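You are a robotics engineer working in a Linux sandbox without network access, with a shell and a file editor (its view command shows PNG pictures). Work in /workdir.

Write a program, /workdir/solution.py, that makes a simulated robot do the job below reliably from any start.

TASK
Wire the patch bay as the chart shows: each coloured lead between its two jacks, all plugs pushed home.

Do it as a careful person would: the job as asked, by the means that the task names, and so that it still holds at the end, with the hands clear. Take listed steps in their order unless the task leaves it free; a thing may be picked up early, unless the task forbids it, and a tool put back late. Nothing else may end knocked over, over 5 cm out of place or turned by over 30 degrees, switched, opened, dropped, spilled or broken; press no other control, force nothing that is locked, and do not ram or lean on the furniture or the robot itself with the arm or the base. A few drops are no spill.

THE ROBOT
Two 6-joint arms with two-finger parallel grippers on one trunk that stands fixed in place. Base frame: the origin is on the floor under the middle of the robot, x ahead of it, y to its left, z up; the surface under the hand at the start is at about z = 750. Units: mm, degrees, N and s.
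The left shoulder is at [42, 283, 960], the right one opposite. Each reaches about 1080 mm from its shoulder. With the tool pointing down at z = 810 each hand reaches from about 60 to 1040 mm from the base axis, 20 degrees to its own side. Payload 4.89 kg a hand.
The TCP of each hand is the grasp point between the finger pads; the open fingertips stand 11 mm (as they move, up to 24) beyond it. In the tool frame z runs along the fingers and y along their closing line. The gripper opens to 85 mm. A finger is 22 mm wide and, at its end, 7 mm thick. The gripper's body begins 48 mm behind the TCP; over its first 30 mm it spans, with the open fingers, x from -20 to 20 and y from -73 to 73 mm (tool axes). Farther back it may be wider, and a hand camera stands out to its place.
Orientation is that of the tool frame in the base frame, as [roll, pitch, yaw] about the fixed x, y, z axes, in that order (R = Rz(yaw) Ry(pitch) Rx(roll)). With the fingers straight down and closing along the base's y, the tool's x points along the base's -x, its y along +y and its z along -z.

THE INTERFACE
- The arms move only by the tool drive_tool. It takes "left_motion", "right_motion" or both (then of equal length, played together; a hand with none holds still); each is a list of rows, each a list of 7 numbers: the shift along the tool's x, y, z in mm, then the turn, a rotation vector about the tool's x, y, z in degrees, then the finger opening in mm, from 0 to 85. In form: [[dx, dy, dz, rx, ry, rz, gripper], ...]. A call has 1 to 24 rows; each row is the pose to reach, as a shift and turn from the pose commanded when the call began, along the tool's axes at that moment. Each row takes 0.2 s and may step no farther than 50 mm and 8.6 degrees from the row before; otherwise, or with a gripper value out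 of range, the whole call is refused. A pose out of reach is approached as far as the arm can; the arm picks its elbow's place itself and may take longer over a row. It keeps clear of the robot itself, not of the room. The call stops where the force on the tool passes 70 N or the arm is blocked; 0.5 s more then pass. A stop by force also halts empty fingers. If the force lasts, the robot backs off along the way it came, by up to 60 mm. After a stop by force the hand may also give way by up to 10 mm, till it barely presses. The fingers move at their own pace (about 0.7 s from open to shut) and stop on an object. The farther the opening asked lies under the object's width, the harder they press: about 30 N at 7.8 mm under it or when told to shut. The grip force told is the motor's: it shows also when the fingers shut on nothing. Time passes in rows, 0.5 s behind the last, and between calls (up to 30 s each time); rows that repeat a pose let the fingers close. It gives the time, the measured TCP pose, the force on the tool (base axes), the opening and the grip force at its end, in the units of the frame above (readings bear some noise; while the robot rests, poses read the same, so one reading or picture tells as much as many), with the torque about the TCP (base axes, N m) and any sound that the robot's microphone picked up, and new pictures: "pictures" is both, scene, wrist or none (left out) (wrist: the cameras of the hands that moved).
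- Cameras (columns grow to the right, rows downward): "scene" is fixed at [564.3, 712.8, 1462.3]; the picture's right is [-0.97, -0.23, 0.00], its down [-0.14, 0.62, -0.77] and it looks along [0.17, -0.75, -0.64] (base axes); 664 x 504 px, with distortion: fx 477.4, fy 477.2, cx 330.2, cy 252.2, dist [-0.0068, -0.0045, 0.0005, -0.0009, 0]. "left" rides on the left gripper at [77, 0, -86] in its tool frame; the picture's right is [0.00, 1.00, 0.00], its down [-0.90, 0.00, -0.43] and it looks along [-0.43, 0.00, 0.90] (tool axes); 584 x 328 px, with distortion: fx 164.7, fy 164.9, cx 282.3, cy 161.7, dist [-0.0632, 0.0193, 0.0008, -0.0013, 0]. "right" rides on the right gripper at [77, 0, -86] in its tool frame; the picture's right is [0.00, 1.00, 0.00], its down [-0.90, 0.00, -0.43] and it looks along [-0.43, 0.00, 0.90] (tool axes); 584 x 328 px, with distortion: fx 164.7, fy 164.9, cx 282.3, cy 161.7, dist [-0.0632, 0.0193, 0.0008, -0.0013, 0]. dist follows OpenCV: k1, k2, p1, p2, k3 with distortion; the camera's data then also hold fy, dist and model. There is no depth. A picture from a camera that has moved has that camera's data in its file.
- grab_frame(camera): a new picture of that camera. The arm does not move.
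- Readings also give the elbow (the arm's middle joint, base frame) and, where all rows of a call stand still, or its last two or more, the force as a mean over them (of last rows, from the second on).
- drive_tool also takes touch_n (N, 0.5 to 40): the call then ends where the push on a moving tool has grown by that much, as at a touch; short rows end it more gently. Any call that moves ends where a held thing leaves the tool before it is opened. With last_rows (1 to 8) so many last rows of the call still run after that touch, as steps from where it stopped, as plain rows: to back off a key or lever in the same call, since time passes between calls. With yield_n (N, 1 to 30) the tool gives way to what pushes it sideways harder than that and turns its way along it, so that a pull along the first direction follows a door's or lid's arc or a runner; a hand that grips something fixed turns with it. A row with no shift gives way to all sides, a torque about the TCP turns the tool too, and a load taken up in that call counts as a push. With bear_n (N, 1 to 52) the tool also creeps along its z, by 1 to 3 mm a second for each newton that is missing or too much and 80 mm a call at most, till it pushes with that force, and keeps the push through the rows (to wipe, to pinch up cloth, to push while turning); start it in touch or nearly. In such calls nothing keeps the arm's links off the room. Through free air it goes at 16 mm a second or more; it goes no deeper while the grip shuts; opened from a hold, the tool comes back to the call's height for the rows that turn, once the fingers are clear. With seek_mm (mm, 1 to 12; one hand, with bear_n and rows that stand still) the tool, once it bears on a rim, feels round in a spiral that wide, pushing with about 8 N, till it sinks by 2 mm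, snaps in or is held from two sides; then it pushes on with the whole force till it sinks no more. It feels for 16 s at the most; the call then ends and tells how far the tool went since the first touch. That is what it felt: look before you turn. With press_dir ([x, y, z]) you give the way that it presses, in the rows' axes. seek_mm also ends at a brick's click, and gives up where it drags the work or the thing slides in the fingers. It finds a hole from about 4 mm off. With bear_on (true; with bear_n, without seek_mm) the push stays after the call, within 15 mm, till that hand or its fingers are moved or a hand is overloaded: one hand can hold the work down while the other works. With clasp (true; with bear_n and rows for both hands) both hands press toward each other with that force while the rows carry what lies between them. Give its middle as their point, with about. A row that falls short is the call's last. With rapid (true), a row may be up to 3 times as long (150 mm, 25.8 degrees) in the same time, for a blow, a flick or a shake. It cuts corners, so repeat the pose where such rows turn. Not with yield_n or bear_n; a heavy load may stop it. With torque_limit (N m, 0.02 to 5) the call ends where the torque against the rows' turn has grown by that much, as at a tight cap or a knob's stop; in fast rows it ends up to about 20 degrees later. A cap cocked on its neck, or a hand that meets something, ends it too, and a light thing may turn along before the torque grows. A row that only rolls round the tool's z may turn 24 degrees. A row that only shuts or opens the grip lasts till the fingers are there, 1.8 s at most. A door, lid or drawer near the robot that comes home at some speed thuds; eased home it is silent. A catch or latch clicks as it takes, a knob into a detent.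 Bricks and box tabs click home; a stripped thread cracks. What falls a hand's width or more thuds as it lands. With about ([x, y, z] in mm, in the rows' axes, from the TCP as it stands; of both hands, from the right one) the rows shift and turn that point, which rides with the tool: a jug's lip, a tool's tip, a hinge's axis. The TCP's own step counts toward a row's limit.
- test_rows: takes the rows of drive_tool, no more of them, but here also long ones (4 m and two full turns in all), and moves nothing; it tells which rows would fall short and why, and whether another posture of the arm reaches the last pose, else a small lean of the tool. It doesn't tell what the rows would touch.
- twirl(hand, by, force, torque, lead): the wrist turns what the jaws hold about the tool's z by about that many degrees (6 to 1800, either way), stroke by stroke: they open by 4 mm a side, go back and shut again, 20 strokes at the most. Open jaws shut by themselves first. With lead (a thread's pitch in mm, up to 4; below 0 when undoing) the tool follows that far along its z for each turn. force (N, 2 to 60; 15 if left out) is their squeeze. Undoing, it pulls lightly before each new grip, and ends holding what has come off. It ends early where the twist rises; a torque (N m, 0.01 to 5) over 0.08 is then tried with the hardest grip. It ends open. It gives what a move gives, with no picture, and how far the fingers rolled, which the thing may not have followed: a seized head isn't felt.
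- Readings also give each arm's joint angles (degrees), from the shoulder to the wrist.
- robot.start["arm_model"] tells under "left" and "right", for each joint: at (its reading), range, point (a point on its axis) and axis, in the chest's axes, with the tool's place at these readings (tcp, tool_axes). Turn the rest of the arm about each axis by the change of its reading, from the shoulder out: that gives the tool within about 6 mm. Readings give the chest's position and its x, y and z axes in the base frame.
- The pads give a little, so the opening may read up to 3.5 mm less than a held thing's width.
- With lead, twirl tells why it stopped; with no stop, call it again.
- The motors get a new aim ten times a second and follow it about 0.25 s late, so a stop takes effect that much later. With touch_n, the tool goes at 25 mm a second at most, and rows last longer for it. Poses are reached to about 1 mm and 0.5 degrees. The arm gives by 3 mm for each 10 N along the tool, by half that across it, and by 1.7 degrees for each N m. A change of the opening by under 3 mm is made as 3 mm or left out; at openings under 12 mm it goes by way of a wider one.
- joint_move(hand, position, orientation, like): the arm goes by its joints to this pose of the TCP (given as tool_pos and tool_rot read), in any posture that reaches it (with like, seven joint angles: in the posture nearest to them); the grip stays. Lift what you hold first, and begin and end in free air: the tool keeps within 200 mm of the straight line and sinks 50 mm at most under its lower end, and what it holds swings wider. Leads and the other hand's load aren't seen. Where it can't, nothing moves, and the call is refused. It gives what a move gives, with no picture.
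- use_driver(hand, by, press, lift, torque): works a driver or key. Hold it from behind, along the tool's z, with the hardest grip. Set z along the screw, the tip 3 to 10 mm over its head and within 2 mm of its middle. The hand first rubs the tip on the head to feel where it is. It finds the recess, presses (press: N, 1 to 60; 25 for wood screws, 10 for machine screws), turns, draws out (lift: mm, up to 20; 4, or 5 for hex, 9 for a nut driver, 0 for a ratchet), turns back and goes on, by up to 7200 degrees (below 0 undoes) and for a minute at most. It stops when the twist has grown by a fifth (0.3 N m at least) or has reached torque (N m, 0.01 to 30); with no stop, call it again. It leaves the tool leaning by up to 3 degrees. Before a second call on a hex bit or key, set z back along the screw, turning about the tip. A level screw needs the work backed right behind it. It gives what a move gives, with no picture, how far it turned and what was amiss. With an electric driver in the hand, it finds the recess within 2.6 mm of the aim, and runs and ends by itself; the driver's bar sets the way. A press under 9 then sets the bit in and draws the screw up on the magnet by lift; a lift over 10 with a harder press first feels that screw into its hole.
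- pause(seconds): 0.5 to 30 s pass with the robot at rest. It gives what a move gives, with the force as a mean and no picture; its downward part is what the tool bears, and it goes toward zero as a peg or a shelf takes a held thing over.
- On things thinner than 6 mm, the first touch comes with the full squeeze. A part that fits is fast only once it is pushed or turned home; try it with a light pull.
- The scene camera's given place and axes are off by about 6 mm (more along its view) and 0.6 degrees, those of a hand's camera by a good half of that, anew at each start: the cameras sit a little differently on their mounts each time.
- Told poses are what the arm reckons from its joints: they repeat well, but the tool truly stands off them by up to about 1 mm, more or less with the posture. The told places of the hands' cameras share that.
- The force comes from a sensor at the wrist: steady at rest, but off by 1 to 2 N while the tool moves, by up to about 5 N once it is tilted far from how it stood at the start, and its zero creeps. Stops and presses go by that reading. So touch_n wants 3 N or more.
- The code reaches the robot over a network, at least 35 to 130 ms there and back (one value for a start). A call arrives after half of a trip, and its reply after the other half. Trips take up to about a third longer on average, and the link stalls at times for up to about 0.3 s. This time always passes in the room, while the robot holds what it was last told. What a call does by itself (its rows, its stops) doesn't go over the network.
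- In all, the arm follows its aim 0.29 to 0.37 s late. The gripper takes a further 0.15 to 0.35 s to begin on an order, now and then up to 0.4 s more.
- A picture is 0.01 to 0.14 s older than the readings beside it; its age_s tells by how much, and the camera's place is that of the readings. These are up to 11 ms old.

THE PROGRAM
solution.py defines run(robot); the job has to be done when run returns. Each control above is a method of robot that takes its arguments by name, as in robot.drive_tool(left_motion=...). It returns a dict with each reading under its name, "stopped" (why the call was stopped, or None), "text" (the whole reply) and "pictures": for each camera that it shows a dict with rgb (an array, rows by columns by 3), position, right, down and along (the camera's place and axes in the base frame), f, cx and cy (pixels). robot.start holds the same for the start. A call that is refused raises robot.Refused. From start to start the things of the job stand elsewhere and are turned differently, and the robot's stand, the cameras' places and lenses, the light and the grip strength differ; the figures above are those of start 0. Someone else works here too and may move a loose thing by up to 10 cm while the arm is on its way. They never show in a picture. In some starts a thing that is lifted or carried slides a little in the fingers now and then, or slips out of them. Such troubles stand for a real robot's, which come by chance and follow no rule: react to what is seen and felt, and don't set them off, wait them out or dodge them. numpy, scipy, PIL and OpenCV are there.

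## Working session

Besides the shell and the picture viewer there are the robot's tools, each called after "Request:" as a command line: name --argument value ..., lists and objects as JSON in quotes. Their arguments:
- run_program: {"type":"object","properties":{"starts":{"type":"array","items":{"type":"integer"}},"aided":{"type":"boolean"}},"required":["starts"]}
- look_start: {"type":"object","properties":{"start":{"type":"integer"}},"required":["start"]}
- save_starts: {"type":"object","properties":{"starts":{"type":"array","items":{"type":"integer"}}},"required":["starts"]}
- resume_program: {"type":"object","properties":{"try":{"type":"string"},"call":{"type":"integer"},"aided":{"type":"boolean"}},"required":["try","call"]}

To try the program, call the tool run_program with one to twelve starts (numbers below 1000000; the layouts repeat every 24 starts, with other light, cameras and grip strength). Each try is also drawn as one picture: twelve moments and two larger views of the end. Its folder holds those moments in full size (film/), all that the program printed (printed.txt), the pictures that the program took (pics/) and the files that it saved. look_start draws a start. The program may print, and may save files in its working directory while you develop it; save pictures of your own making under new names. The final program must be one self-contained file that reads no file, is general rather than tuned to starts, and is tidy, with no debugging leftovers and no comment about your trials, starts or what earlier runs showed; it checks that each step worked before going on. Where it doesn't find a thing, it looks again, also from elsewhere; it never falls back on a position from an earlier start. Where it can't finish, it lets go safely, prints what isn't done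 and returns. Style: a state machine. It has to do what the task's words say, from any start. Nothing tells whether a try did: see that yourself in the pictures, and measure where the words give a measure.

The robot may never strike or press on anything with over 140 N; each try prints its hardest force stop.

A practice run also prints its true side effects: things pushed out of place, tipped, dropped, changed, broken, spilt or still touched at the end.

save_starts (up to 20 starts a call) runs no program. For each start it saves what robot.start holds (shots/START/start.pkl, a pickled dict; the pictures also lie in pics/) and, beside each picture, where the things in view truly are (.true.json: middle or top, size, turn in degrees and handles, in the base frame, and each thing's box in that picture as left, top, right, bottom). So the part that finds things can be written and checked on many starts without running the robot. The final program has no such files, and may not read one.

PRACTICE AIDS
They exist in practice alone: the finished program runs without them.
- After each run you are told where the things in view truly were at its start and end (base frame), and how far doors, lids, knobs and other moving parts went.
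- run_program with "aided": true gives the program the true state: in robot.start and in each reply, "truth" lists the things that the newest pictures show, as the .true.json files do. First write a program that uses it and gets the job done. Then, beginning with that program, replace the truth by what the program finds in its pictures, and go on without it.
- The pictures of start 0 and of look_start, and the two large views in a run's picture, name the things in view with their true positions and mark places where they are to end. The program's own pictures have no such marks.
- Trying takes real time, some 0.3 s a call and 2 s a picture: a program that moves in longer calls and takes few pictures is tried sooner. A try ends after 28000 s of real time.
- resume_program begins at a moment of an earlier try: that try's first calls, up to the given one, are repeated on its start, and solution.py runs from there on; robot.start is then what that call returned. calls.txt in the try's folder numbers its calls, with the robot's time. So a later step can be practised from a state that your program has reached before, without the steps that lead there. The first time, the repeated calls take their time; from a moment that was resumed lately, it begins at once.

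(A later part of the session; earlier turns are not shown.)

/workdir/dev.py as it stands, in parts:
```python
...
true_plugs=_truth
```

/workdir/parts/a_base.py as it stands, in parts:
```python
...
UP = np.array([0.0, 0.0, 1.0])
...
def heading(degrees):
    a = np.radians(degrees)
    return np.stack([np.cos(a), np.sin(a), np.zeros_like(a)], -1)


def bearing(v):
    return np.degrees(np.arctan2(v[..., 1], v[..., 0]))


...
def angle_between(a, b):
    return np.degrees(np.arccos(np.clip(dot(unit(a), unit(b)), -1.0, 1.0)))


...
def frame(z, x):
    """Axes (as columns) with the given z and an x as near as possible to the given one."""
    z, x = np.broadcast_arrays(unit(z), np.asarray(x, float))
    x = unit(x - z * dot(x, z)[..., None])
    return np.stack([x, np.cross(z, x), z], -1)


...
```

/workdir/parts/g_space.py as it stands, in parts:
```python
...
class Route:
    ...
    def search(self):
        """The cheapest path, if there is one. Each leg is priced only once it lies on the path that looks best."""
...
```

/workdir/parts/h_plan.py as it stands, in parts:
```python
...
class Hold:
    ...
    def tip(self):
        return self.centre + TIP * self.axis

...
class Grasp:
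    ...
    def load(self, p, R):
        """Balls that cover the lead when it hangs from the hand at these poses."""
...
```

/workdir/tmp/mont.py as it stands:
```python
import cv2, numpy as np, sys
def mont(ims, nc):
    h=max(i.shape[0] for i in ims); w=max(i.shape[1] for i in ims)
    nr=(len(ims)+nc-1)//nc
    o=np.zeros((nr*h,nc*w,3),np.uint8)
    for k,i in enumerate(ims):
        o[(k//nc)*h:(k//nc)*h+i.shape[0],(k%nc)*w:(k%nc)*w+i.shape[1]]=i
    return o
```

View /workdir/tmp/v.png

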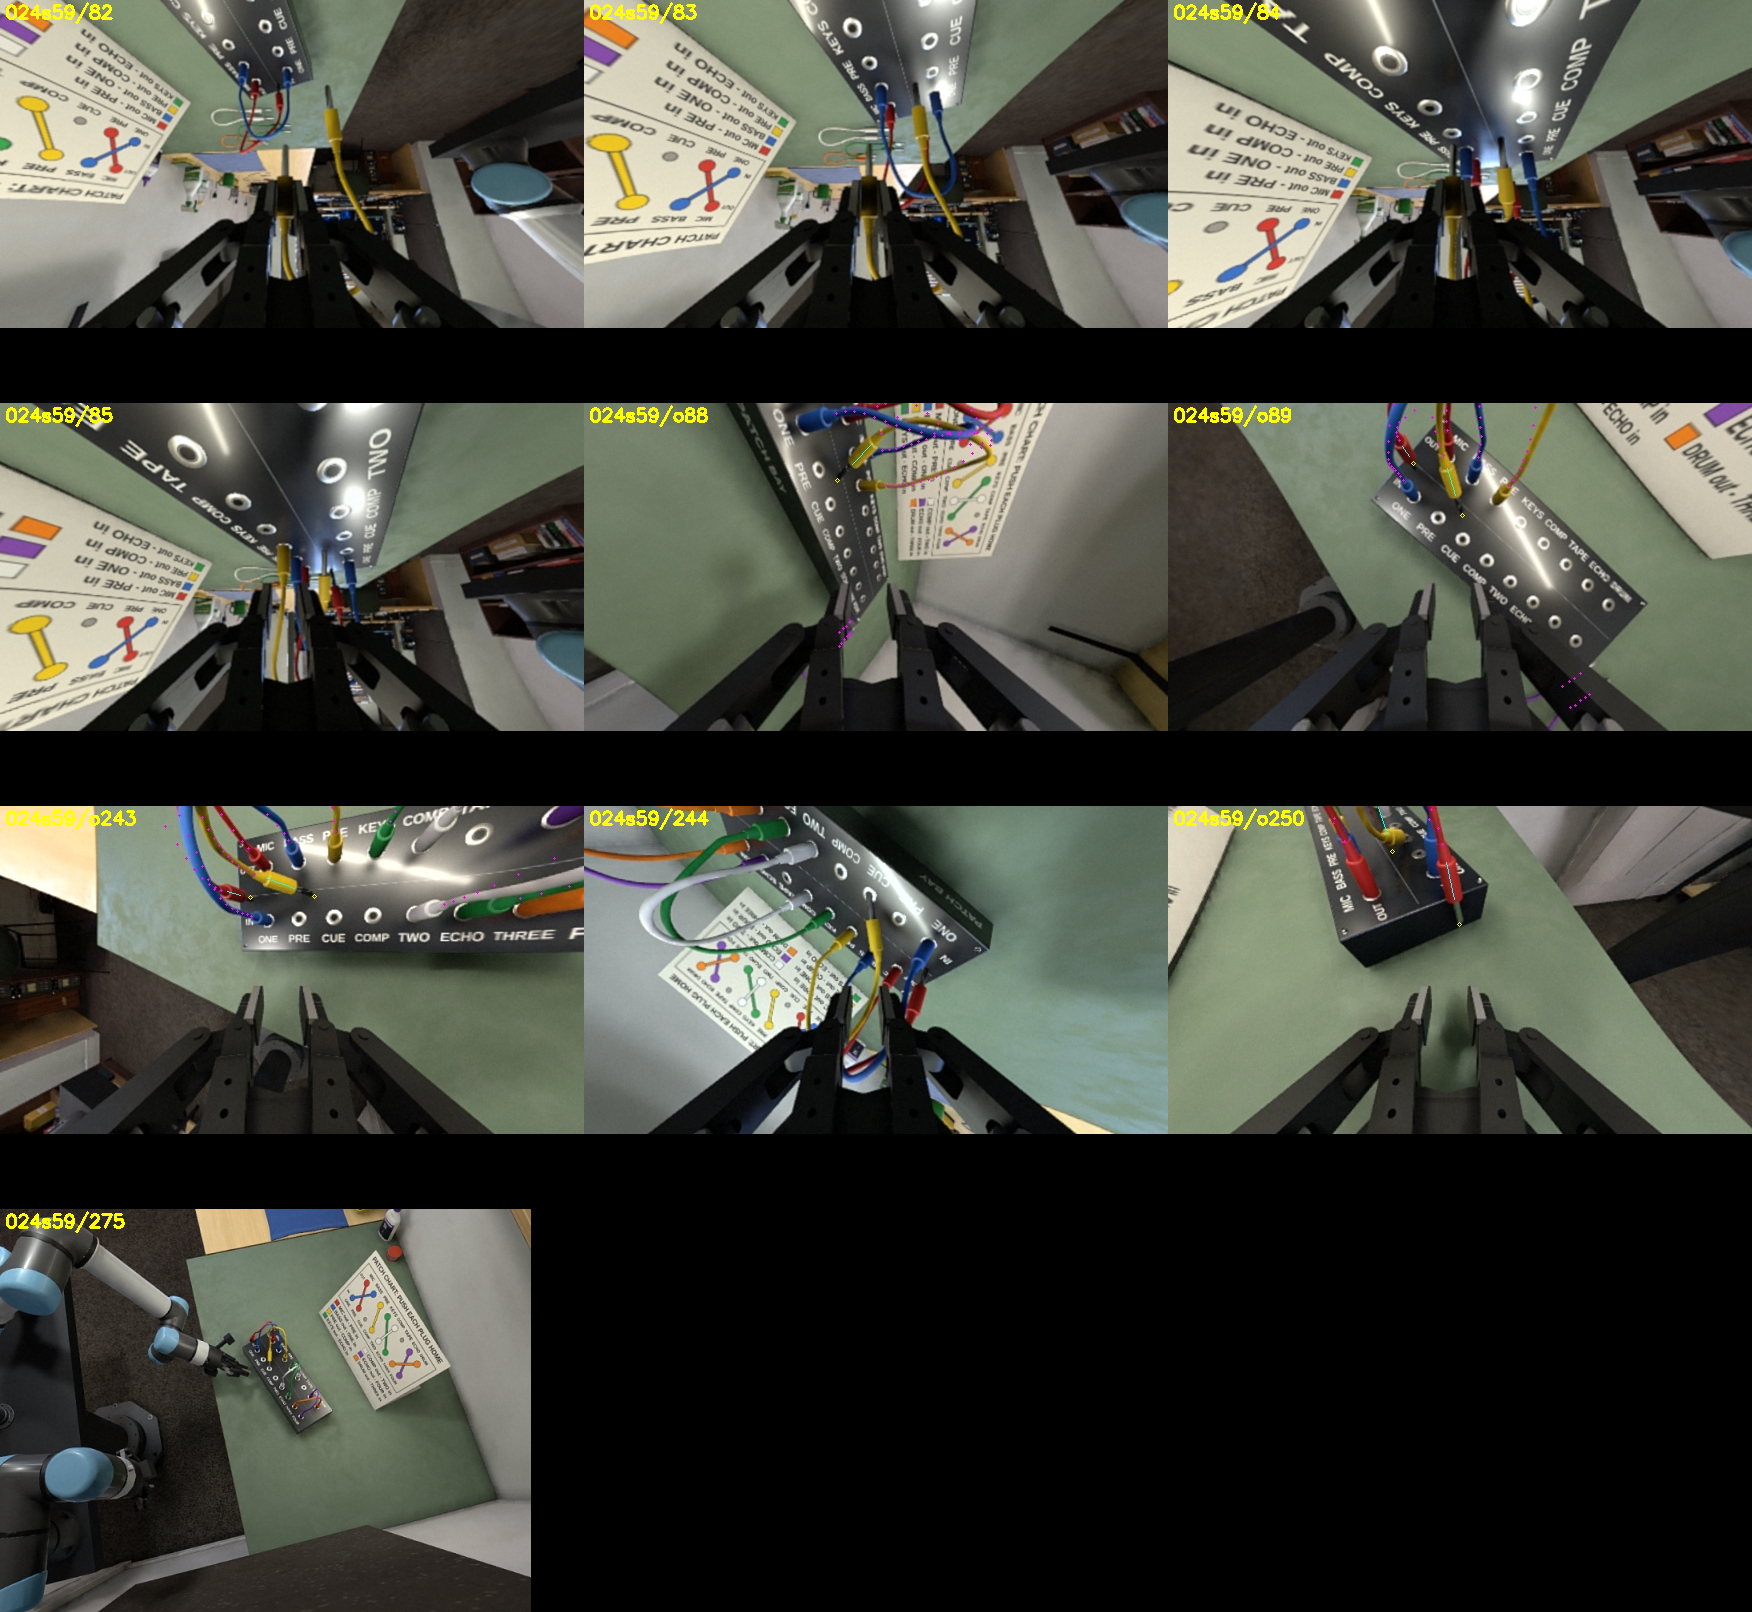

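```bash
cd /workdir; cat tmp/d6.py; python3 tmp/d6.py 024
```

```text
import glob,re,sys,numpy as np,collections
rows=[]
for run in sys.argv[1:]:
    for d in sorted(glob.glob(f'/workdir/runs/{run}_start*')):
        st=None; pend=None; last=None
        for l in open(d+'/log.txt'):
            m=re.match(r'\[ *([\d.]+) c(\d+) p(\d+)\] +(.*)',l)
            if not m: continue
            t=m[4]
            if t.startswith('STATE'):
                if pend and last and st[0]=='check_second': rows.append(pend+last); pend=None
                last=None; st=t.split()[1:]
            if t.startswith('hanging'): h=[float(x) for x in re.findall(r'-?[\d.]+',t)[:3]]
            if t.startswith('side'): v=t.split(); pend=[st[1],float(v[1]),float(v[-1]),np.hypot(h[0],h[1]),-h[2]]
            if t.startswith('second [[') and pend and st[1]==pend[0]: last=[float(x) for x in re.findall(r'-?[\d.]+',t)[:3]]
R=np.array([r[1:] for r in rows]); col=np.array([r[0] for r in rows])
pred=(R[:,0]+R[:,1]+180)%360-180; act=np.degrees(np.arctan2(R[:,5],R[:,4])); rad=np.hypot(R[:,4],R[:,5]); up=R[:,6]>14
for c in dict.fromkeys(col):
    k=(col==c)&up; print(c,k.sum(),'pred',pred[k].mean().round(),pred[k].std().round(),'act',act[k].mean().round(),act[k].std().round(),'err sd',(act-pred)[k].std().round(),'rad',rad[k].mean().round(),rad[k].std().round())
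for lo,hi in ((0,55),(55,65),(65,75),(75,85),(85,200)):
    k=(R[:,3]>=lo)&(R[:,3]<hi); u=k&up
    print('drop',lo,hi,k.sum(),'fell',(k&~up).sum(),'err',(act-pred)[u].mean().round(),(act-pred)[u].std().round(),'rad',rad[u].mean().round(),rad[u].std().round(),'gap',R[u,2].mean().round())
for lo,hi in ((-180,-145),(-145,-132),(-132,-120),(-120,-110),(-110,-60)):
    k=(pred>=lo)&(pred<hi); u=k&up
    print('pred',lo,hi,k.sum(),'fell',(k&~up).sum(),'act',act[u].mean().round(),act[u].std().round())
print([(c,*r.round().tolist()) for c,r in zip(col[~up],R[~up])])
red 12 pred -94.0 8.0 act -104.0 6.0 err sd 11.0 rad 42.0 1.0
blue 13 pred -108.0 16.0 act -118.0 15.0 err sd 10.0 rad 58.0 11.0
yellow 19 pred -116.0 9.0 act -134.0 13.0 err sd 10.0 rad 55.0 6.0
green 11 pred -116.0 6.0 act -116.0 5.0 err sd 4.0 rad 45.0 1.0
white 12 pred -106.0 9.0 act -117.0 6.0 err sd 9.0 rad 45.0 2.0
purple 12 pred -121.0 9.0 act -119.0 6.0 err sd 7.0 rad 44.0 2.0
orange 15 pred -124.0 19.0 act -134.0 20.0 err sd 12.0 rad 49.0 9.0
drop 0 55 9 fell 0 err -27.0 8.0 rad 47.0 10.0 gap 45.0
drop 55 65 32 fell 1 err -10.0 10.0 rad 45.0 5.0 gap 46.0
drop 65 75 36 fell 1 err -3.0 8.0 rad 47.0 5.0 gap 52.0
drop 75 85 8 fell 0 err -9.0 12.0 rad 55.0 7.0 gap 53.0
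drop 85 200 19 fell 8 err -11.0 11.0 rad 63.0 9.0 gap 54.0
pred -180 -145 2 fell 0 act -157.0 8.0
pred -145 -132 6 fell 0 act -141.0 11.0
pred -132 -120 22 fell 3 act -133.0 12.0
pred -120 -110 30 fell 4 act -122.0 11.0
pred -110 -60 43 fell 2 act -111.0 11.0
[(np.str_('blue'), -113.0, -3.0, 53.0, 98.0, -1.0, -120.0, -36.0), (np.str_('green'), -101.0, -21.0, 50.0, 92.0, 8.0, -81.0, -4.0), (np.str_('green'), -111.0, -11.0, 52.0, 122.0, 0.0, -60.0, -4.0), (np.str_('green'), -72.0, -50.0, 48.0, 98.0, -36.0, -43.0, -4.0), (np.str_('green'), -54.0, -66.0, 45.0, 92.0, 17.0, -82.0, -9.0), (np.str_('orange'), -21.0, -86.0, 54.0, 92.0, 29.0, -30.0, -8.0), (np.str_('orange'), -135.0, -70.0, 52.0, 152.0, 66.0, -3.0, -29.0), (np.str_('orange'), -32.0, -75.0, 33.0, 62.0, 9.0, -47.0, -5.0), (np.str_('orange'), -31.0, -86.0, 31.0, 68.0, -20.0, -42.0, -5.0), (np.str_('yellow'), -87.0, -31.0, 55.0, 116.0, 18.0, -70.0, -4.0)]
```

```bash
cd /workdir; cat > tmp/f1.py <<'E'
from dev import *
for s in (0,2,11,20):
    t=json.load(open(glob.glob(f'/workdir/shots/{s}/pics/*scene*.true.json')[0]))
    t=t if isinstance(t,list) else t.get('things',t)
    for c in ('red','blue','yellow','green','white'):
        ps=true_plugs(t,c)
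        lead=[x for x in t if x['name'].startswith(c) and 'plug' not in x['name']]
        if len(ps)==2: print(s,c,'gap',np.linalg.norm(ps[0][0]-ps[1][0]).round(1),'along',((ps[0][0]-ps[1][0])@ps[0][1]).round(1),'ang',angle_between(ps[0][1],ps[1][1]).round(1),[ (x['name'],x.get('size')) for x in lead])
E
./py tmp/f1.py
cat > tmp/f2.py <<'E'
import glob,re,sys,numpy as np,collections
rows=[]
for run in sys.argv[1:]:
    for d in sorted(glob.glob(f'/workdir/runs/{run}_start*')):
        st=None; pend=None; last=None; prev=None; n=collections.Counter()
        for l in open(d+'/log.txt'):
            m=re.match(r'\[ *([\d.]+) c(\d+) p(\d+)\] +(.*)',l)
            if not m: continue
            t=m[4]
            if t.startswith('STATE'):
                if pend and last and st[0]=='check_second': rows.append(pend+last); pend=None
                last=None; prev=st; st=t.split()[1:]
                if st[0]=='move_lead': n[st[1]]+=1
                if st[0]=='bring_first': src=prev[0][:4]
            if t.startswith('hanging'): h=[float(x) for x in re.findall(r'-?[\d.]+',t)[:4]]
            if t.startswith('side'): v=t.split(); pend=[d.split('/')[-1].replace('_start','s'),m[3],src,n[st[1]],st[1],float(v[1]),float(v[-1]),np.hypot(h[0],h[1]),-h[2],h[3]]
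            if t.startswith('second [[') and pend and st[1]==pend[4]: last=[float(x) for x in re.findall(r'-?[\d.]+',t)[:6]]
for r in sorted(rows,key=lambda r:r[4]):
    run,p,src,mv,col,side,lean,gap,drop,tilt,x,y,z,sc,ax,ay=r
    tx,ty=x+46*ax,y+46*ay
    b=lambda x,y: np.degrees(np.arctan2(y,x))
    print(f'{col:7}{run} p{p:4}{src} mv{mv} side {side:5.0f} lean {lean:4.0f} hang {(side+lean+180)%360-180:5.0f} gap {gap:3.0f} drop {drop:4.0f} | tip {b(tx,ty):5.0f} {np.hypot(tx,ty):3.0f} ctr {b(x,y):5.0f} {np.hypot(x,y):3.0f} z {z:3.0f} tilt {np.degrees(np.arcsin(min(1,np.hypot(ax,ay)))):3.0f} to {b(-ax,-ay):5.0f}')
E
python3 tmp/f2.py 024
```

```text
0 red gap 40.0 along -1.6 ang 1.0 [('red lead', None)]
0 blue gap 40.6 along -2.2 ang 3.0 [('blue lead', None)]
0 yellow gap 32.7 along -3.2 ang 6.3 [('yellow lead', None)]
0 green gap 40.0 along -0.7 ang 0.0 [('green lead', None)]
0 white gap 39.6 along -1.2 ang 0.0 [('white lead', None)]
2 red gap 40.0 along -1.0 ang 0.0 [('red lead', None)]
2 blue gap 40.3 along -0.6 ang 0.0 [('blue lead', None)]
2 yellow gap 41.2 along -3.1 ang 1.0 [('yellow lead', None)]
2 green gap 42.9 along -0.5 ang 13.0 [('green lead', None)]
2 white gap 39.6 along -0.9 ang 0.0 [('white lead', None)]
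11 red gap 40.0 along -0.3 ang 1.0 [('red lead', None)]
11 blue gap 40.0 along -1.1 ang 1.0 [('blue lead', None)]
11 yellow gap 40.0 along -0.3 ang 0.0 [('yellow lead', None)]
11 green gap 40.0 along -0.7 ang 0.0 [('green lead', None)]
11 white gap 40.0 along -0.1 ang 0.0 [('white lead', None)]
20 red gap 40.2 along -0.4 ang 0.0 [('red lead', None)]
20 blue gap 40.6 along -1.1 ang 1.0 [('blue lead', None)]
20 yellow gap 39.4 along -1.9 ang 0.0 [('yellow lead', None)]
20 green gap 40.0 along -0.7 ang 0.0 [('green lead', None)]
20 white gap 39.8 along -1.3 ang 0.0 [('white lead', None)]
blue   024s58 p40  take mv1 side  -113 lean   -3 hang  -116 gap  53 drop   98 | tip   -80 145 ctr   -90 120 z -36 tilt  50 to   139
blue   024s59 p53  take mv1 side   -85 lean  -19 hang  -104 gap  53 drop   80 | tip   -94  48 ctr  -119  57 z  23 tilt  32 to  -176
blue   024s63 p46  take mv1 side   -77 lean  -10 hang   -87 gap  45 drop   56 | tip   -78  39 ctr  -103  46 z  26 tilt  25 to  -159
blue   024s65 p46  take mv1 side  -116 lean   16 hang  -100 gap  51 drop   98 | tip   -87  65 ctr  -106  77 z  19 tilt  34 to  -160
blue   024s67 p46  take mv1 side  -121 lean   -3 hang  -124 gap  57 drop  104 | tip  -114  68 ctr  -138  76 z  16 tilt  44 to   160
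blue   024s68 p46  take mv1 side   -94 lean   -0 hang   -94 gap  52 drop   68 | tip   -89  47 ctr  -107  51 z  26 tilt  20 to  -172
blue   024s69 p46  take mv1 side   -83 lean   -5 hang   -88 gap  48 drop   62 | tip  -101  51 ctr  -121  58 z  24 tilt  26 to   179
blue   024s74 p46  take mv1 side  -118 lean  -11 hang  -129 gap  45 drop   56 | tip  -120  43 ctr  -140  47 z  26 tilt  21 to   153
blue   024s74 p55  unpl mv1 side   -88 lean  -26 hang  -114 gap  49 drop   74 | tip   -92  44 ctr  -111  47 z  26 tilt  20 to   178
blue   024s75 p49  take mv1 side   -91 lean    1 hang   -90 gap  48 drop   62 | tip   -70  41 ctr   -97  43 z  25 tilt  25 to  -166
blue   024s77 p46  take mv1 side  -122 lean  -16 hang  -138 gap  62 drop  104 | tip  -120  55 ctr  -141  65 z  23 tilt  31 to   163
blue   024s77 p55  unpl mv1 side   -66 lean  -46 hang  -112 gap  57 drop   98 | tip  -105  55 ctr  -133  67 z  19 tilt  43 to   172
blue   024s78 p51  take mv2 side  -101 lean    4 hang   -97 gap  52 drop   68 | tip  -102  49 ctr   -98  59 z  27 tilt  13 to   -77
blue   024s79 p54  take mv2 side  -110 lean  -12 hang  -122 gap  62 drop   74 | tip  -122  47 ctr  -116  57 z  27 tilt  14 to   -92
green  024s58 p104 take mv1 side  -101 lean  -17 hang  -118 gap  53 drop   80 | tip   -87  46 ctr  -113  46 z  26 tilt  27 to   168
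green  024s59 p127 take mv1 side  -101 lean  -23 hang  -124 gap  52 drop   74 | tip   -97  41 ctr  -124  45 z  24 tilt  26 to   169
green  024s63 p99  take mv1 side   -98 lean  -25 hang  -123 gap  53 drop   80 | tip   -95  38 ctr  -120  44 z  25 tilt  24 to  -179
green  024s65 p84  take mv1 side   -98 lean   -9 hang  -107 gap  50 drop   74 | tip   -80  46 ctr  -105  47 z  26 tilt  25 to  -180
green  024s67 p99  take mv1 side  -101 lean  -18 hang  -119 gap  52 drop   74 | tip   -91  42 ctr  -117  45 z  24 tilt  25 to   175
green  024s68 p84  take mv1 side   -94 lean  -21 hang  -115 gap  52 drop   68 | tip   -97  40 ctr  -122  45 z  24 tilt  24 to   174
green  024s69 p95  take mv1 side   -96 lean  -15 hang  -111 gap  52 drop   68 | tip   -87  38 ctr  -116  43 z  25 tilt  27 to  -177
green  024s74 p103 take mv1 side  -101 lean  -21 hang  -122 gap  50 drop   92 | tip   -69 118 ctr   -84  81 z  -4 tilt  78 to   140
green  024s74 p112 unpl mv1 side  -111 lean  -11 hang  -122 gap  52 drop  122 | tip   -57  82 ctr   -90  60 z  -4 tilt  81 to   169
green  024s74 p121 unpl mv1 side   -72 lean  -50 hang  -122 gap  48 drop   98 | tip   -88  67 ctr  -130  56 z  -4 tilt  78 to   148
green  024s74 p130 unpl mv1 side   -54 lean  -66 hang  -120 gap  45 drop   92 | tip   -67 125 ctr   -78  84 z  -9 tilt  86 to   135
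green  024s75 p88  take mv0 side   -87 lean  -19 hang  -106 gap  45 drop   62 | tip   -84  38 ctr  -111  44 z  25 tilt  26 to  -172
green  024s77 p133 take mv1 side   -98 lean  -16 hang  -114 gap  46 drop   68 | tip   -88  39 ctr  -114  45 z  25 tilt  25 to  -173
green  024s78 p100 take mv1 side  -105 lean  -16 hang  -121 gap  55 drop   74 | tip   -92  41 ctr  -117  45 z  24 tilt  24 to   176
green  024s79 p124 take mv1 side  -101 lean  -17 hang  -118 gap  55 drop   74 | tip   -95  37 ctr  -117  44 z  25 tilt  22 to  -172
orange 024s58 p219 take mv1 side   -93 lean  -18 hang  -111 gap  49 drop   68 | tip   -69  35 ctr  -110  40 z  22 tilt  36 to  -168
orange 024s59 p198 take mv1 side   -92 lean  -48 hang  -140 gap  49 drop   68 | tip  -127  45 ctr  -147  48 z  25 tilt  21 to   142
orange 024s63 p200 take mv1 side   -74 lean  -55 hang  -129 gap  48 drop   56 | tip  -116  40 ctr  -147  43 z  26 tilt  30 to   146
orange 024s65 p154 take mv1 side   -91 lean  -24 hang  -115 gap  49 drop   68 | tip   -84  42 ctr  -113  44 z  25 tilt  27 to   178
orange 024s67 p172 take mv1 side   -81 lean  -23 hang  -104 gap  45 drop   56 | tip   -92  41 ctr  -118  45 z  26 tilt  26 to   176
orange 024s68 p156 take mv1 side   -61 lean  -46 hang  -107 gap  51 drop   44 | tip  -152  97 ctr  -150  73 z  24 tilt  32 to    21
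orange 024s69 p176 take mv1 side   -73 lean  -50 hang  -123 gap  42 drop   50 | tip  -117  39 ctr  -143  45 z  24 tilt  26 to   156
orange 024s69 p185 unpl mv1 side   -53 lean  -55 hang  -108 gap  51 drop   56 | tip   -88  65 ctr   -99  59 z  22 tilt  17 to   147
orange 024s74 p229 take mv2 side   -94 lean  -71 hang  -165 gap  56 drop   86 | tip  -162  46 ctr  -165  59 z  30 tilt  16 to  -178
orange 024s74 p239 unpl mv2 side   -93 lean  -56 hang  -149 gap  50 drop   86 | tip  -146  44 ctr  -150  59 z  28 tilt  19 to  -160
orange 024s74 p248 unpl mv2 side   -21 lean  -86 hang  -107 gap  54 drop   92 | tip   -36  86 ctr   -46  42 z  -8 tilt  86 to   153
orange 024s74 p257 unpl mv2 side  -135 lean  -70 hang   155 gap  52 drop  152 | tip    -4 107 ctr    -3  66 z -29 tilt  64 to   173
orange 024s74 p284 unpl mv2 side   -32 lean  -75 hang  -107 gap  33 drop   62 | tip   -60  89 ctr   -79  48 z  -5 tilt  90 to   139
orange 024s74 p306 unpl mv2 side   -31 lean  -86 hang  -117 gap  31 drop   68 | tip   -95  86 ctr  -115  47 z  -5 tilt  86 to   106
orange 024s75 p145 take mv0 side   -83 lean  -19 hang  -102 gap  45 drop   62 | tip   -80  41 ctr  -109  43 z  24 tilt  27 to  -179
orange 024s77 p225 take mv1 side   -77 lean  -61 hang  -138 gap  45 drop   56 | tip  -129  42 ctr  -154  43 z  24 tilt  24 to   134
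orange 024s77 p234 unpl mv1 side   -56 lean  -46 hang  -102 gap  48 drop   50 | tip  -100  45 ctr  -124  46 z  26 tilt  24 to   162
orange 024s78 p177 take mv1 side   -84 lean  -41 hang  -125 gap  48 drop   62 | tip  -110  44 ctr  -137  44 z  24 tilt  26 to   147
orange 024s79 p191 take mv1 side  -100 lean  -42 hang  -142 gap  52 drop   68 | tip  -145  44 ctr  -148  49 z  30 tilt   8 to  -171
purple 024s58 p164 take mv1 side  -106 lean  -19 hang  -125 gap  49 drop   68 | tip   -99  33 ctr  -123  42 z  27 tilt  23 to  -173
purple 024s59 p174 take mv1 side  -109 lean  -19 hang  -128 gap  56 drop   74 | tip   -93  43 ctr  -118  45 z  25 tilt  24 to   171
purple 024s63 p142 take mv1 side  -103 lean  -30 hang  -133 gap  52 drop   74 | tip  -104  40 ctr  -126  44 z  25 tilt  21 to   171
purple 024s65 p126 take mv1 side  -111 lean   -9 hang  -120 gap  55 drop   74 | tip   -88  38 ctr  -109  43 z  26 tilt  20 to  -168
purple 024s67 p148 take mv1 side  -105 lean  -18 hang  -123 gap  55 drop   74 | tip   -92  40 ctr  -120  44 z  23 tilt  27 to   174
purple 024s68 p132 take mv1 side  -102 lean   -6 hang  -108 gap  30 drop   56 | tip   -92  21 ctr  -111  40 z  24 tilt  27 to  -130
purple 024s69 p152 take mv2 side   -78 lean  -30 hang  -108 gap  42 drop   56 | tip   -95  36 ctr  -123  43 z  25 tilt  25 to  -180
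purple 024s74 p181 take mv2 side  -115 lean  -20 hang  -135 gap  59 drop   86 | tip  -101  39 ctr  -128  44 z  25 tilt  25 to   171
purple 024s75 p126 take mv0 side   -94 lean  -19 hang  -113 gap  49 drop   68 | tip   -91  37 ctr  -115  43 z  25 tilt  23 to  -173
purple 024s77 p201 take mv2 side  -105 lean  -21 hang  -126 gap  55 drop   80 | tip  -102  42 ctr  -123  49 z  26 tilt  23 to   180
purple 024s78 p153 take mv2 side   -97 lean  -16 hang  -113 gap  49 drop   68 | tip   -86  39 ctr  -112  43 z  24 tilt  24 to  -177
purple 024s79 p167 take mv0 side   -89 lean  -27 hang  -116 gap  49 drop   68 | tip   -93  39 ctr  -117  44 z  25 tilt  23 to  -179
red    024s58 p22  take mv0 side    99 lean  157 hang  -104 gap  58 drop   68 | tip  -114  46 ctr  -111  45 z  29 tilt   3 to     0
red    024s59 p22  take mv0 side   -72 lean  -13 hang   -85 gap  42 drop   50 | tip   -75  39 ctr  -104  41 z  25 tilt  26 to  -172
red    024s63 p22  take mv0 side  -108 lean    5 hang  -103 gap  48 drop   56 | tip  -102  36 ctr   -95  44 z  28 tilt  12 to   -71
red    024s65 p22  take mv0 side   -94 lean   -4 hang   -98 gap  48 drop   62 | tip   -71  37 ctr   -97  42 z  25 tilt  24 to  -158
red    024s67 p22  take mv0 side   -60 lean  -23 hang   -83 gap  45 drop   44 | tip   -88  40 ctr  -115  42 z  24 tilt  25 to   175
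red    024s68 p22  take mv0 side   -97 lean   -0 hang   -97 gap  45 drop   56 | tip   -71  34 ctr   -94  41 z  25 tilt  21 to  -148
red    024s69 p22  take mv0 side   -73 lean  -15 hang   -88 gap  42 drop   50 | tip   -79  34 ctr  -104  41 z  25 tilt  23 to  -159
red    024s74 p22  take mv0 side   -86 lean  -11 hang   -97 gap  45 drop   56 | tip   -80  37 ctr  -104  42 z  26 tilt  22 to  -166
red    024s75 p25  take mv0 side    97 lean  161 hang  -102 gap  54 drop   62 | tip  -115  43 ctr  -108  43 z  28 tilt   7 to   -20
red    024s77 p22  take mv0 side   -62 lean  -21 hang   -83 gap  42 drop   44 | tip   -80  33 ctr  -109  40 z  25 tilt  25 to  -165
red    024s78 p22  take mv0 side   -78 lean  -11 hang   -89 gap  45 drop   56 | tip   -76  39 ctr  -101  43 z  25 tilt  23 to  -168
red    024s79 p22  take mv0 side   -86 lean  -12 hang   -98 gap  45 drop   56 | tip   -73  36 ctr  -101  42 z  24 tilt  25 to  -161
white  024s58 p132 take mv1 side   -93 lean  -17 hang  -110 gap  46 drop   68 | tip   -81  38 ctr  -113  43 z  25 tilt  30 to  -173
white  024s59 p151 take mv1 side   -81 lean  -24 hang  -105 gap  45 drop   56 | tip   -87  46 ctr  -131  44 z  22 tilt  48 to   157
white  024s63 p123 take mv1 side   -94 lean  -15 hang  -109 gap  49 drop   68 | tip  -104  40 ctr  -116  46 z  27 tilt  13 to  -167
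white  024s65 p108 take mv1 side   -99 lean  -19 hang  -118 gap  52 drop   74 | tip  -107  47 ctr  -120  50 z  28 tilt  15 to   169
white  024s67 p123 take mv1 side   -88 lean  -13 hang  -101 gap  45 drop   56 | tip   -93  40 ctr  -119  43 z  24 tilt  24 to   174
white  024s68 p108 take mv1 side  -109 lean   -6 hang  -115 gap  55 drop   68 | tip   -94  41 ctr  -117  45 z  25 tilt  22 to   175
white  024s69 p119 take mv1 side   -84 lean  -10 hang   -94 gap  45 drop   56 | tip   -78  41 ctr  -110  44 z  24 tilt  31 to  -178
white  024s74 p152 take mv1 side   -86 lean  -11 hang   -97 gap  45 drop   62 | tip   -80  32 ctr  -108  43 z  25 tilt  27 to  -153
white  024s75 p107 take mv0 side   -95 lean  -24 hang  -119 gap  47 drop   74 | tip   -91  36 ctr  -116  43 z  24 tilt  24 to  -171
white  024s77 p157 take mv1 side   -96 lean  -21 hang  -117 gap  46 drop   68 | tip   -95  35 ctr  -124  45 z  23 tilt  28 to  -175
white  024s78 p124 take mv1 side   -69 lean  -26 hang   -95 gap  45 drop   50 | tip   -98  44 ctr  -121  45 z  25 tilt  22 to   164
white  024s79 p148 take mv1 side   -81 lean  -17 hang   -98 gap  48 drop   56 | tip   -86  38 ctr  -110  44 z  25 tilt  23 to  -170
yellow 024s58 p72  take mv1 side  -100 lean  -18 hang  -118 gap  49 drop   74 | tip  -109  45 ctr  -136  53 z  24 tilt  31 to   168
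yellow 024s59 p82  take mv1 side   -89 lean  -24 hang  -113 gap  45 drop   62 | tip  -115  47 ctr  -142  56 z  23 tilt  33 to   161
yellow 024s59 p91  unpl mv1 side   -58 lean  -59 hang  -117 gap  52 drop   68 | tip  -116  48 ctr  -144  58 z  22 tilt  37 to   161
yellow 024s59 p100 unpl mv1 side   -62 lean  -53 hang  -115 gap  53 drop   80 | tip  -113  50 ctr  -141  60 z  22 tilt  39 to   164
yellow 024s59 p109 unpl mv1 side   -55 lean  -73 hang  -128 gap  53 drop   80 | tip  -120  44 ctr  -144  60 z  22 tilt  36 to   173
yellow 024s63 p71  take mv1 side   -98 lean  -20 hang  -118 gap  50 drop   74 | tip  -112  51 ctr  -128  60 z  27 tilt  22 to   178
yellow 024s65 p66  take mv0 side  -103 lean    1 hang  -102 gap  48 drop   56 | tip   -93  37 ctr  -104  44 z  28 tilt  13 to  -146
yellow 024s67 p75  take mv1 side   -85 lean  -23 hang  -108 gap  48 drop   62 | tip   -98  45 ctr  -124  48 z  23 tilt  27 to   169
yellow 024s68 p66  take mv0 side  -110 lean  -16 hang  -126 gap  65 drop   80 | tip  -122  50 ctr  -124  62 z  27 tilt  15 to  -137
yellow 024s69 p71  take mv1 side   -86 lean  -20 hang  -106 gap  45 drop   56 | tip  -100  44 ctr  -127  49 z  23 tilt  28 to   169
yellow 024s74 p85  take mv0 side  -105 lean  -10 hang  -115 gap  51 drop   62 | tip  -115  43 ctr  -114  51 z  29 tilt  11 to  -111
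yellow 024s75 p69  take mv0 side   -82 lean  -24 hang  -106 gap  45 drop   62 | tip   -90  39 ctr  -116  43 z  25 tilt  24 to  -179
yellow 024s77 p89  take mv2 side  -113 lean  -16 hang  -129 gap  44 drop   92 | tip  -129  29 ctr  -145  61 z  17 tilt  48 to  -159
yellow 024s77 p105 unpl mv2 side   -80 lean  -46 hang  -126 gap  38 drop   80 | tip  -129  40 ctr  -152  61 z  20 tilt  39 to   176
yellow 024s77 p115 unpl mv2 side   -87 lean  -31 hang  -118 gap  55 drop  116 | tip   -52 102 ctr   -76  72 z  -4 tilt  90 to   168
yellow 024s78 p76  take mv1 side   -53 lean  -41 hang   -94 gap  45 drop   44 | tip  -104  45 ctr  -130  45 z  24 tilt  27 to   152
yellow 024s79 p79  take mv1 side   -89 lean  -22 hang  -111 gap  52 drop   68 | tip  -105  51 ctr  -135  57 z  22 tilt  38 to   160
yellow 024s79 p88  unpl mv1 side   -78 lean  -42 hang  -120 gap  56 drop   92 | tip  -103  52 ctr  -136  60 z  20 tilt  45 to   165
yellow 024s79 p97  unpl mv1 side   -66 lean  -57 hang  -123 gap  53 drop   86 | tip  -124  49 ctr  -150  61 z  21 tilt  37 to   159
yellow 024s79 p106 unpl mv1 side   -70 lean  -52 hang  -122 gap  53 drop   92 | tip  -113  50 ctr  -146  60 z  19 tilt  45 to   159
```

```bash
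cd /workdir; cat > tmp/f3.py <<'E'
import glob,re,sys,numpy as np,collections
rows=[]
for run in sys.argv[1:]:
    for d in sorted(glob.glob(f'/workdir/runs/{run}_start*')):
        st=None; hist=collections.defaultdict(list); tw=0; cur=None; first=set()
        for l in open(d+'/log.txt'):
            m=re.match(r'\[ *([\d.]+) c(\d+) p(\d+)\] +(.*)',l)
            if not m: continue
            t=m[4]; T=float(m[1])
            if t.startswith('STATE'):
                if st and st[0]=='move_lead' and cur: hist[cur[0]].append(cur[1]+f' {T-tw:.0f}s'); cur=None
                prev=st; st=t.split()[1:]
                if st[0]=='bring_first': src=prev[0][:4]
            if t.startswith('width'): tw=T
            if t.startswith('grasp '): v=t.split(); cur=(v[1],' '.join(v[3:6] if v[3]=='plug' else v[3:7]))
            if t.startswith('direct'): dr=t
            if t.startswith('hanging'): h=[float(x) for x in re.findall(r'-?[\d.]+',t)[:4]]; th=T-tw
            if t.startswith('side') and (d,st[1]) not in first:
                first.add((d,st[1])); v=t.split(); g=re.search(r"\('(\w+)', ([\d.]+), ([\d.]+), (-?\d+)",dr)
                rows.append((-h[2],d.split('/')[-1].replace('_start','s'),st[1],v[1],round(th),g and (g[2],g[4]),hist[st[1]][:]))
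for r in sorted(rows,key=lambda r:r[0]):
    if r[0]>=86 or r[0]<=44: print(*r)
by=collections.defaultdict(list)
for r in rows: by[' + '.join(' '.join(x.split()[:1]+x.split()[-3:-1]) for x in r[-1])].append(r[0])
for k,v in sorted(by.items(),key=lambda kv:-len(kv[1]))[:22]: print(len(v),k,np.mean(v).round(),np.std(v).round(),max(v))
by=collections.defaultdict(list)
for r in rows: by[r[2]].append(r[0])
for k,v in by.items(): print(len(v),k,np.mean(v).round(),np.std(v).round(),max(v))
E
python3 tmp/f3.py 018 019 021 024
```

```text
38.0 018s5 red -54 21 ('45.0', '-90') []
44.0 018s19 red -54 27 ('35.0', '-90') []
44.0 018s7 white -75 31 ('35.0', '-86') ['plug 72 True 34s']
44.0 021s53 red -74 23 ('45.0', '-90') []
44.0 024s67 red -60 27 ('35.0', '-90') []
44.0 024s68 orange -61 29 ('35.0', '-90') ['plug 72 True 35s']
44.0 024s77 red -62 38 ('45.0', '-90') []
44.0 024s78 yellow -53 30 ('45.0', '-90') ['cord 240 42 False 41s']
86.0 018s20 yellow -116 28 ('45.0', '-90') []
86.0 019s39 white -113 29 ('35.0', '-90') ['plug 72 True 32s']
86.0 021s50 orange -94 35 ('35.0', '-90') ['plug 70 False 30s', 'plug 70 False 30s']
86.0 024s74 purple -115 34 ('28.0', '-90') ['plug 70 False 37s', 'plug 70 False 28s']
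86.0 024s74 orange -94 32 ('35.0', '-90') ['plug 70 False 31s', 'plug 70 False 30s']
92.0 018s19 blue -107 30 ('35.0', '-89') ['cord 210 42 False 40s']
92.0 019s41 blue -116 31 ('35.0', '-90') ['cord 226 42 False 39s']
92.0 021s35 blue -113 32 ('45.0', '-90') ['cord 219 42 False 36s']
92.0 024s74 green -101 30 ('35.0', '-90') ['cord 209 72 True 35s']
92.0 024s77 yellow -113 27 ('35.0', '-90') ['cord 223 58 True 40s', 'plug 70 False 30s']
98.0 018s5 blue -115 27 ('35.0', '-90') ['cord 208 32 False 38s']
98.0 019s34 blue -115 28 ('45.0', '-90') ['cord 208 42 False 37s']
98.0 021s41 blue -115 29 ('35.0', '-90') ['cord 212 42 False 36s']
98.0 021s50 green -122 30 ('35.0', '-89') ['cord 212 90 False 36s']
98.0 024s58 blue -113 28 ('35.0', '-90') ['cord 213 42 False 36s']
98.0 024s65 blue -116 28 ('35.0', '-88') ['cord 219 42 False 36s']
104.0 019s35 blue -114 27 ('45.0', '-90') ['cord 216 42 False 48s']
104.0 024s67 blue -121 30 ('35.0', '-90') ['cord 217 42 False 42s']
104.0 024s77 blue -122 31 ('35.0', '-90') ['cord 212 42 False 37s']
122.0 019s45 yellow -146 25 ('45.0', '-59') ['cord 218 72 True 0s', 'cord 229 58 True 32s']
80 plug 70 False 65.0 7.0 80.0
78  60.0 9.0 86.0
57 plug 72 True 63.0 9.0 86.0
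29 cord 42 False 77.0 17.0 104.0
24 cord 58 True 64.0 7.0 80.0
10 cord 55 False 64.0 5.0 74.0
10 plug 58 True 70.0 8.0 80.0
10 plug 70 False + plug 70 False 71.0 12.0 86.0
6 cord 72 True 69.0 12.0 92.0
6 cord 58 True + plug 70 False 78.0 8.0 92.0
5 cord 32 False 67.0 17.0 98.0
2 cord 90 False 80.0 18.0 98.0
2 plug 90 False 65.0 9.0 74.0
2 cord 55 False + plug 70 False 71.0 9.0 80.0
1 cord 70 False 80.0 0.0 80.0
1 cord 42 False + cord 58 True + plug 72 True 62.0 0.0 62.0
1 cord 42 False + plug 90 False 68.0 0.0 68.0
1 cord 72 True + cord 58 True 122.0 0.0 122.0
1 cord 58 True + cord 58 True 62.0 0.0 62.0
1 plug 70 False + plug 72 True 74.0 0.0 74.0
1 cord 55 False + plug 58 True 68.0 0.0 68.0
48 red 56.0 6.0 68.0
47 blue 75.0 15.0 104.0
47 yellow 65.0 12.0 122.0
47 green 73.0 7.0 98.0
46 white 62.0 7.0 86.0
47 purple 67.0 7.0 86.0
46 orange 60.0 8.0 86.0
```

```bash
cd /workdir; cat > tmp/f4.py <<'E'
from dev import *
import re
rows=[]
for run in sys.argv[1:]:
    for d in sorted(glob.glob(f'/workdir/runs/{run}_start*')):
        st=None; hist=collections.defaultdict(list)
        for l in open(d+'/log.txt'):
            m=re.match(r'\[ *([\d.]+) c(\d+) p(\d+)\] +(.*)',l)
            if not m: continue
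            t=m[4]
            if t.startswith('STATE'):
                prev=st; st=t.split()[1:]
                if st[0]=='bring_first': src=prev[0][:4]
            if t.startswith('grasp '): v=t.split(); hist[v[1]].append(''.join(v[3:6] if v[3]=='plug' else v[3:4]+v[5:7])[:7])
            if t.startswith('side') and st[1] not in ('purple','orange'):
                n=int(m[3]); out=[]
                P=pickle.load(open(f'{d}/d/{n:03d}.pkl','rb')); p,R,_=P['arms'][P['cam']]; lean=bearing(-R[:,2]); Fr=frame(UP,heading(lean)); A=None
                for k in range(n,n+5):
                    try: Q=pickle.load(open(f'{d}/d/{k:03d}.pkl','rb'))
                    except Exception: break
                    ps=true_plugs(Q['truth'],st[1])
                    if len(ps)<2: out.append('   -'); continue
                    if k<n+3:
                        p,R,_=Q['arms'][Q['cam']]; ps.sort(key=lambda q:np.linalg.norm(q[0]-p)); Fr=frame(UP,heading(bearing(-R[:,2])))
                    else: ps.sort(key=lambda q:q[0][2])
                    (a,aa),(b,ba)=ps; r=(b-a)@Fr; tip=(b+46*ba-a)@Fr
                    s=f'{bearing(r):4.0f} {np.hypot(*r[:2]):2.0f} {r[2]:4.0f} tip {bearing(tip):4.0f} {np.hypot(*tip[:2]):2.0f}'
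                    if k==n: s=f'A {(-aa@Fr)[0]*57:3.0f} {(-aa@Fr)[1]*57:3.0f} | '+s; drop=-r[2]
                    out.append(s)
                rows.append((st[1],d.split('/')[-1].replace('_start','s'),n,src,t.split()[1],' | '.join(out[:4]),'+'.join(hist[st[1]])))
for r in sorted(rows): print('%-6s %s %3d %s est %4s %s %s'%r)
E
./py tmp/f4.py 024
```

```text
Traceback (most recent call last):
  File "/workdir/tmp/f4.py", line 24, in <module>
    p,R,_=Q['arms'][Q['cam']]; ps.sort(key=lambda q:np.linalg.norm(q[0]-p)); Fr=frame(UP,heading(bearing(-R[:,2])))
          ~~~~~~~~~^^^^^^^^^^
KeyError: 'scene'
```

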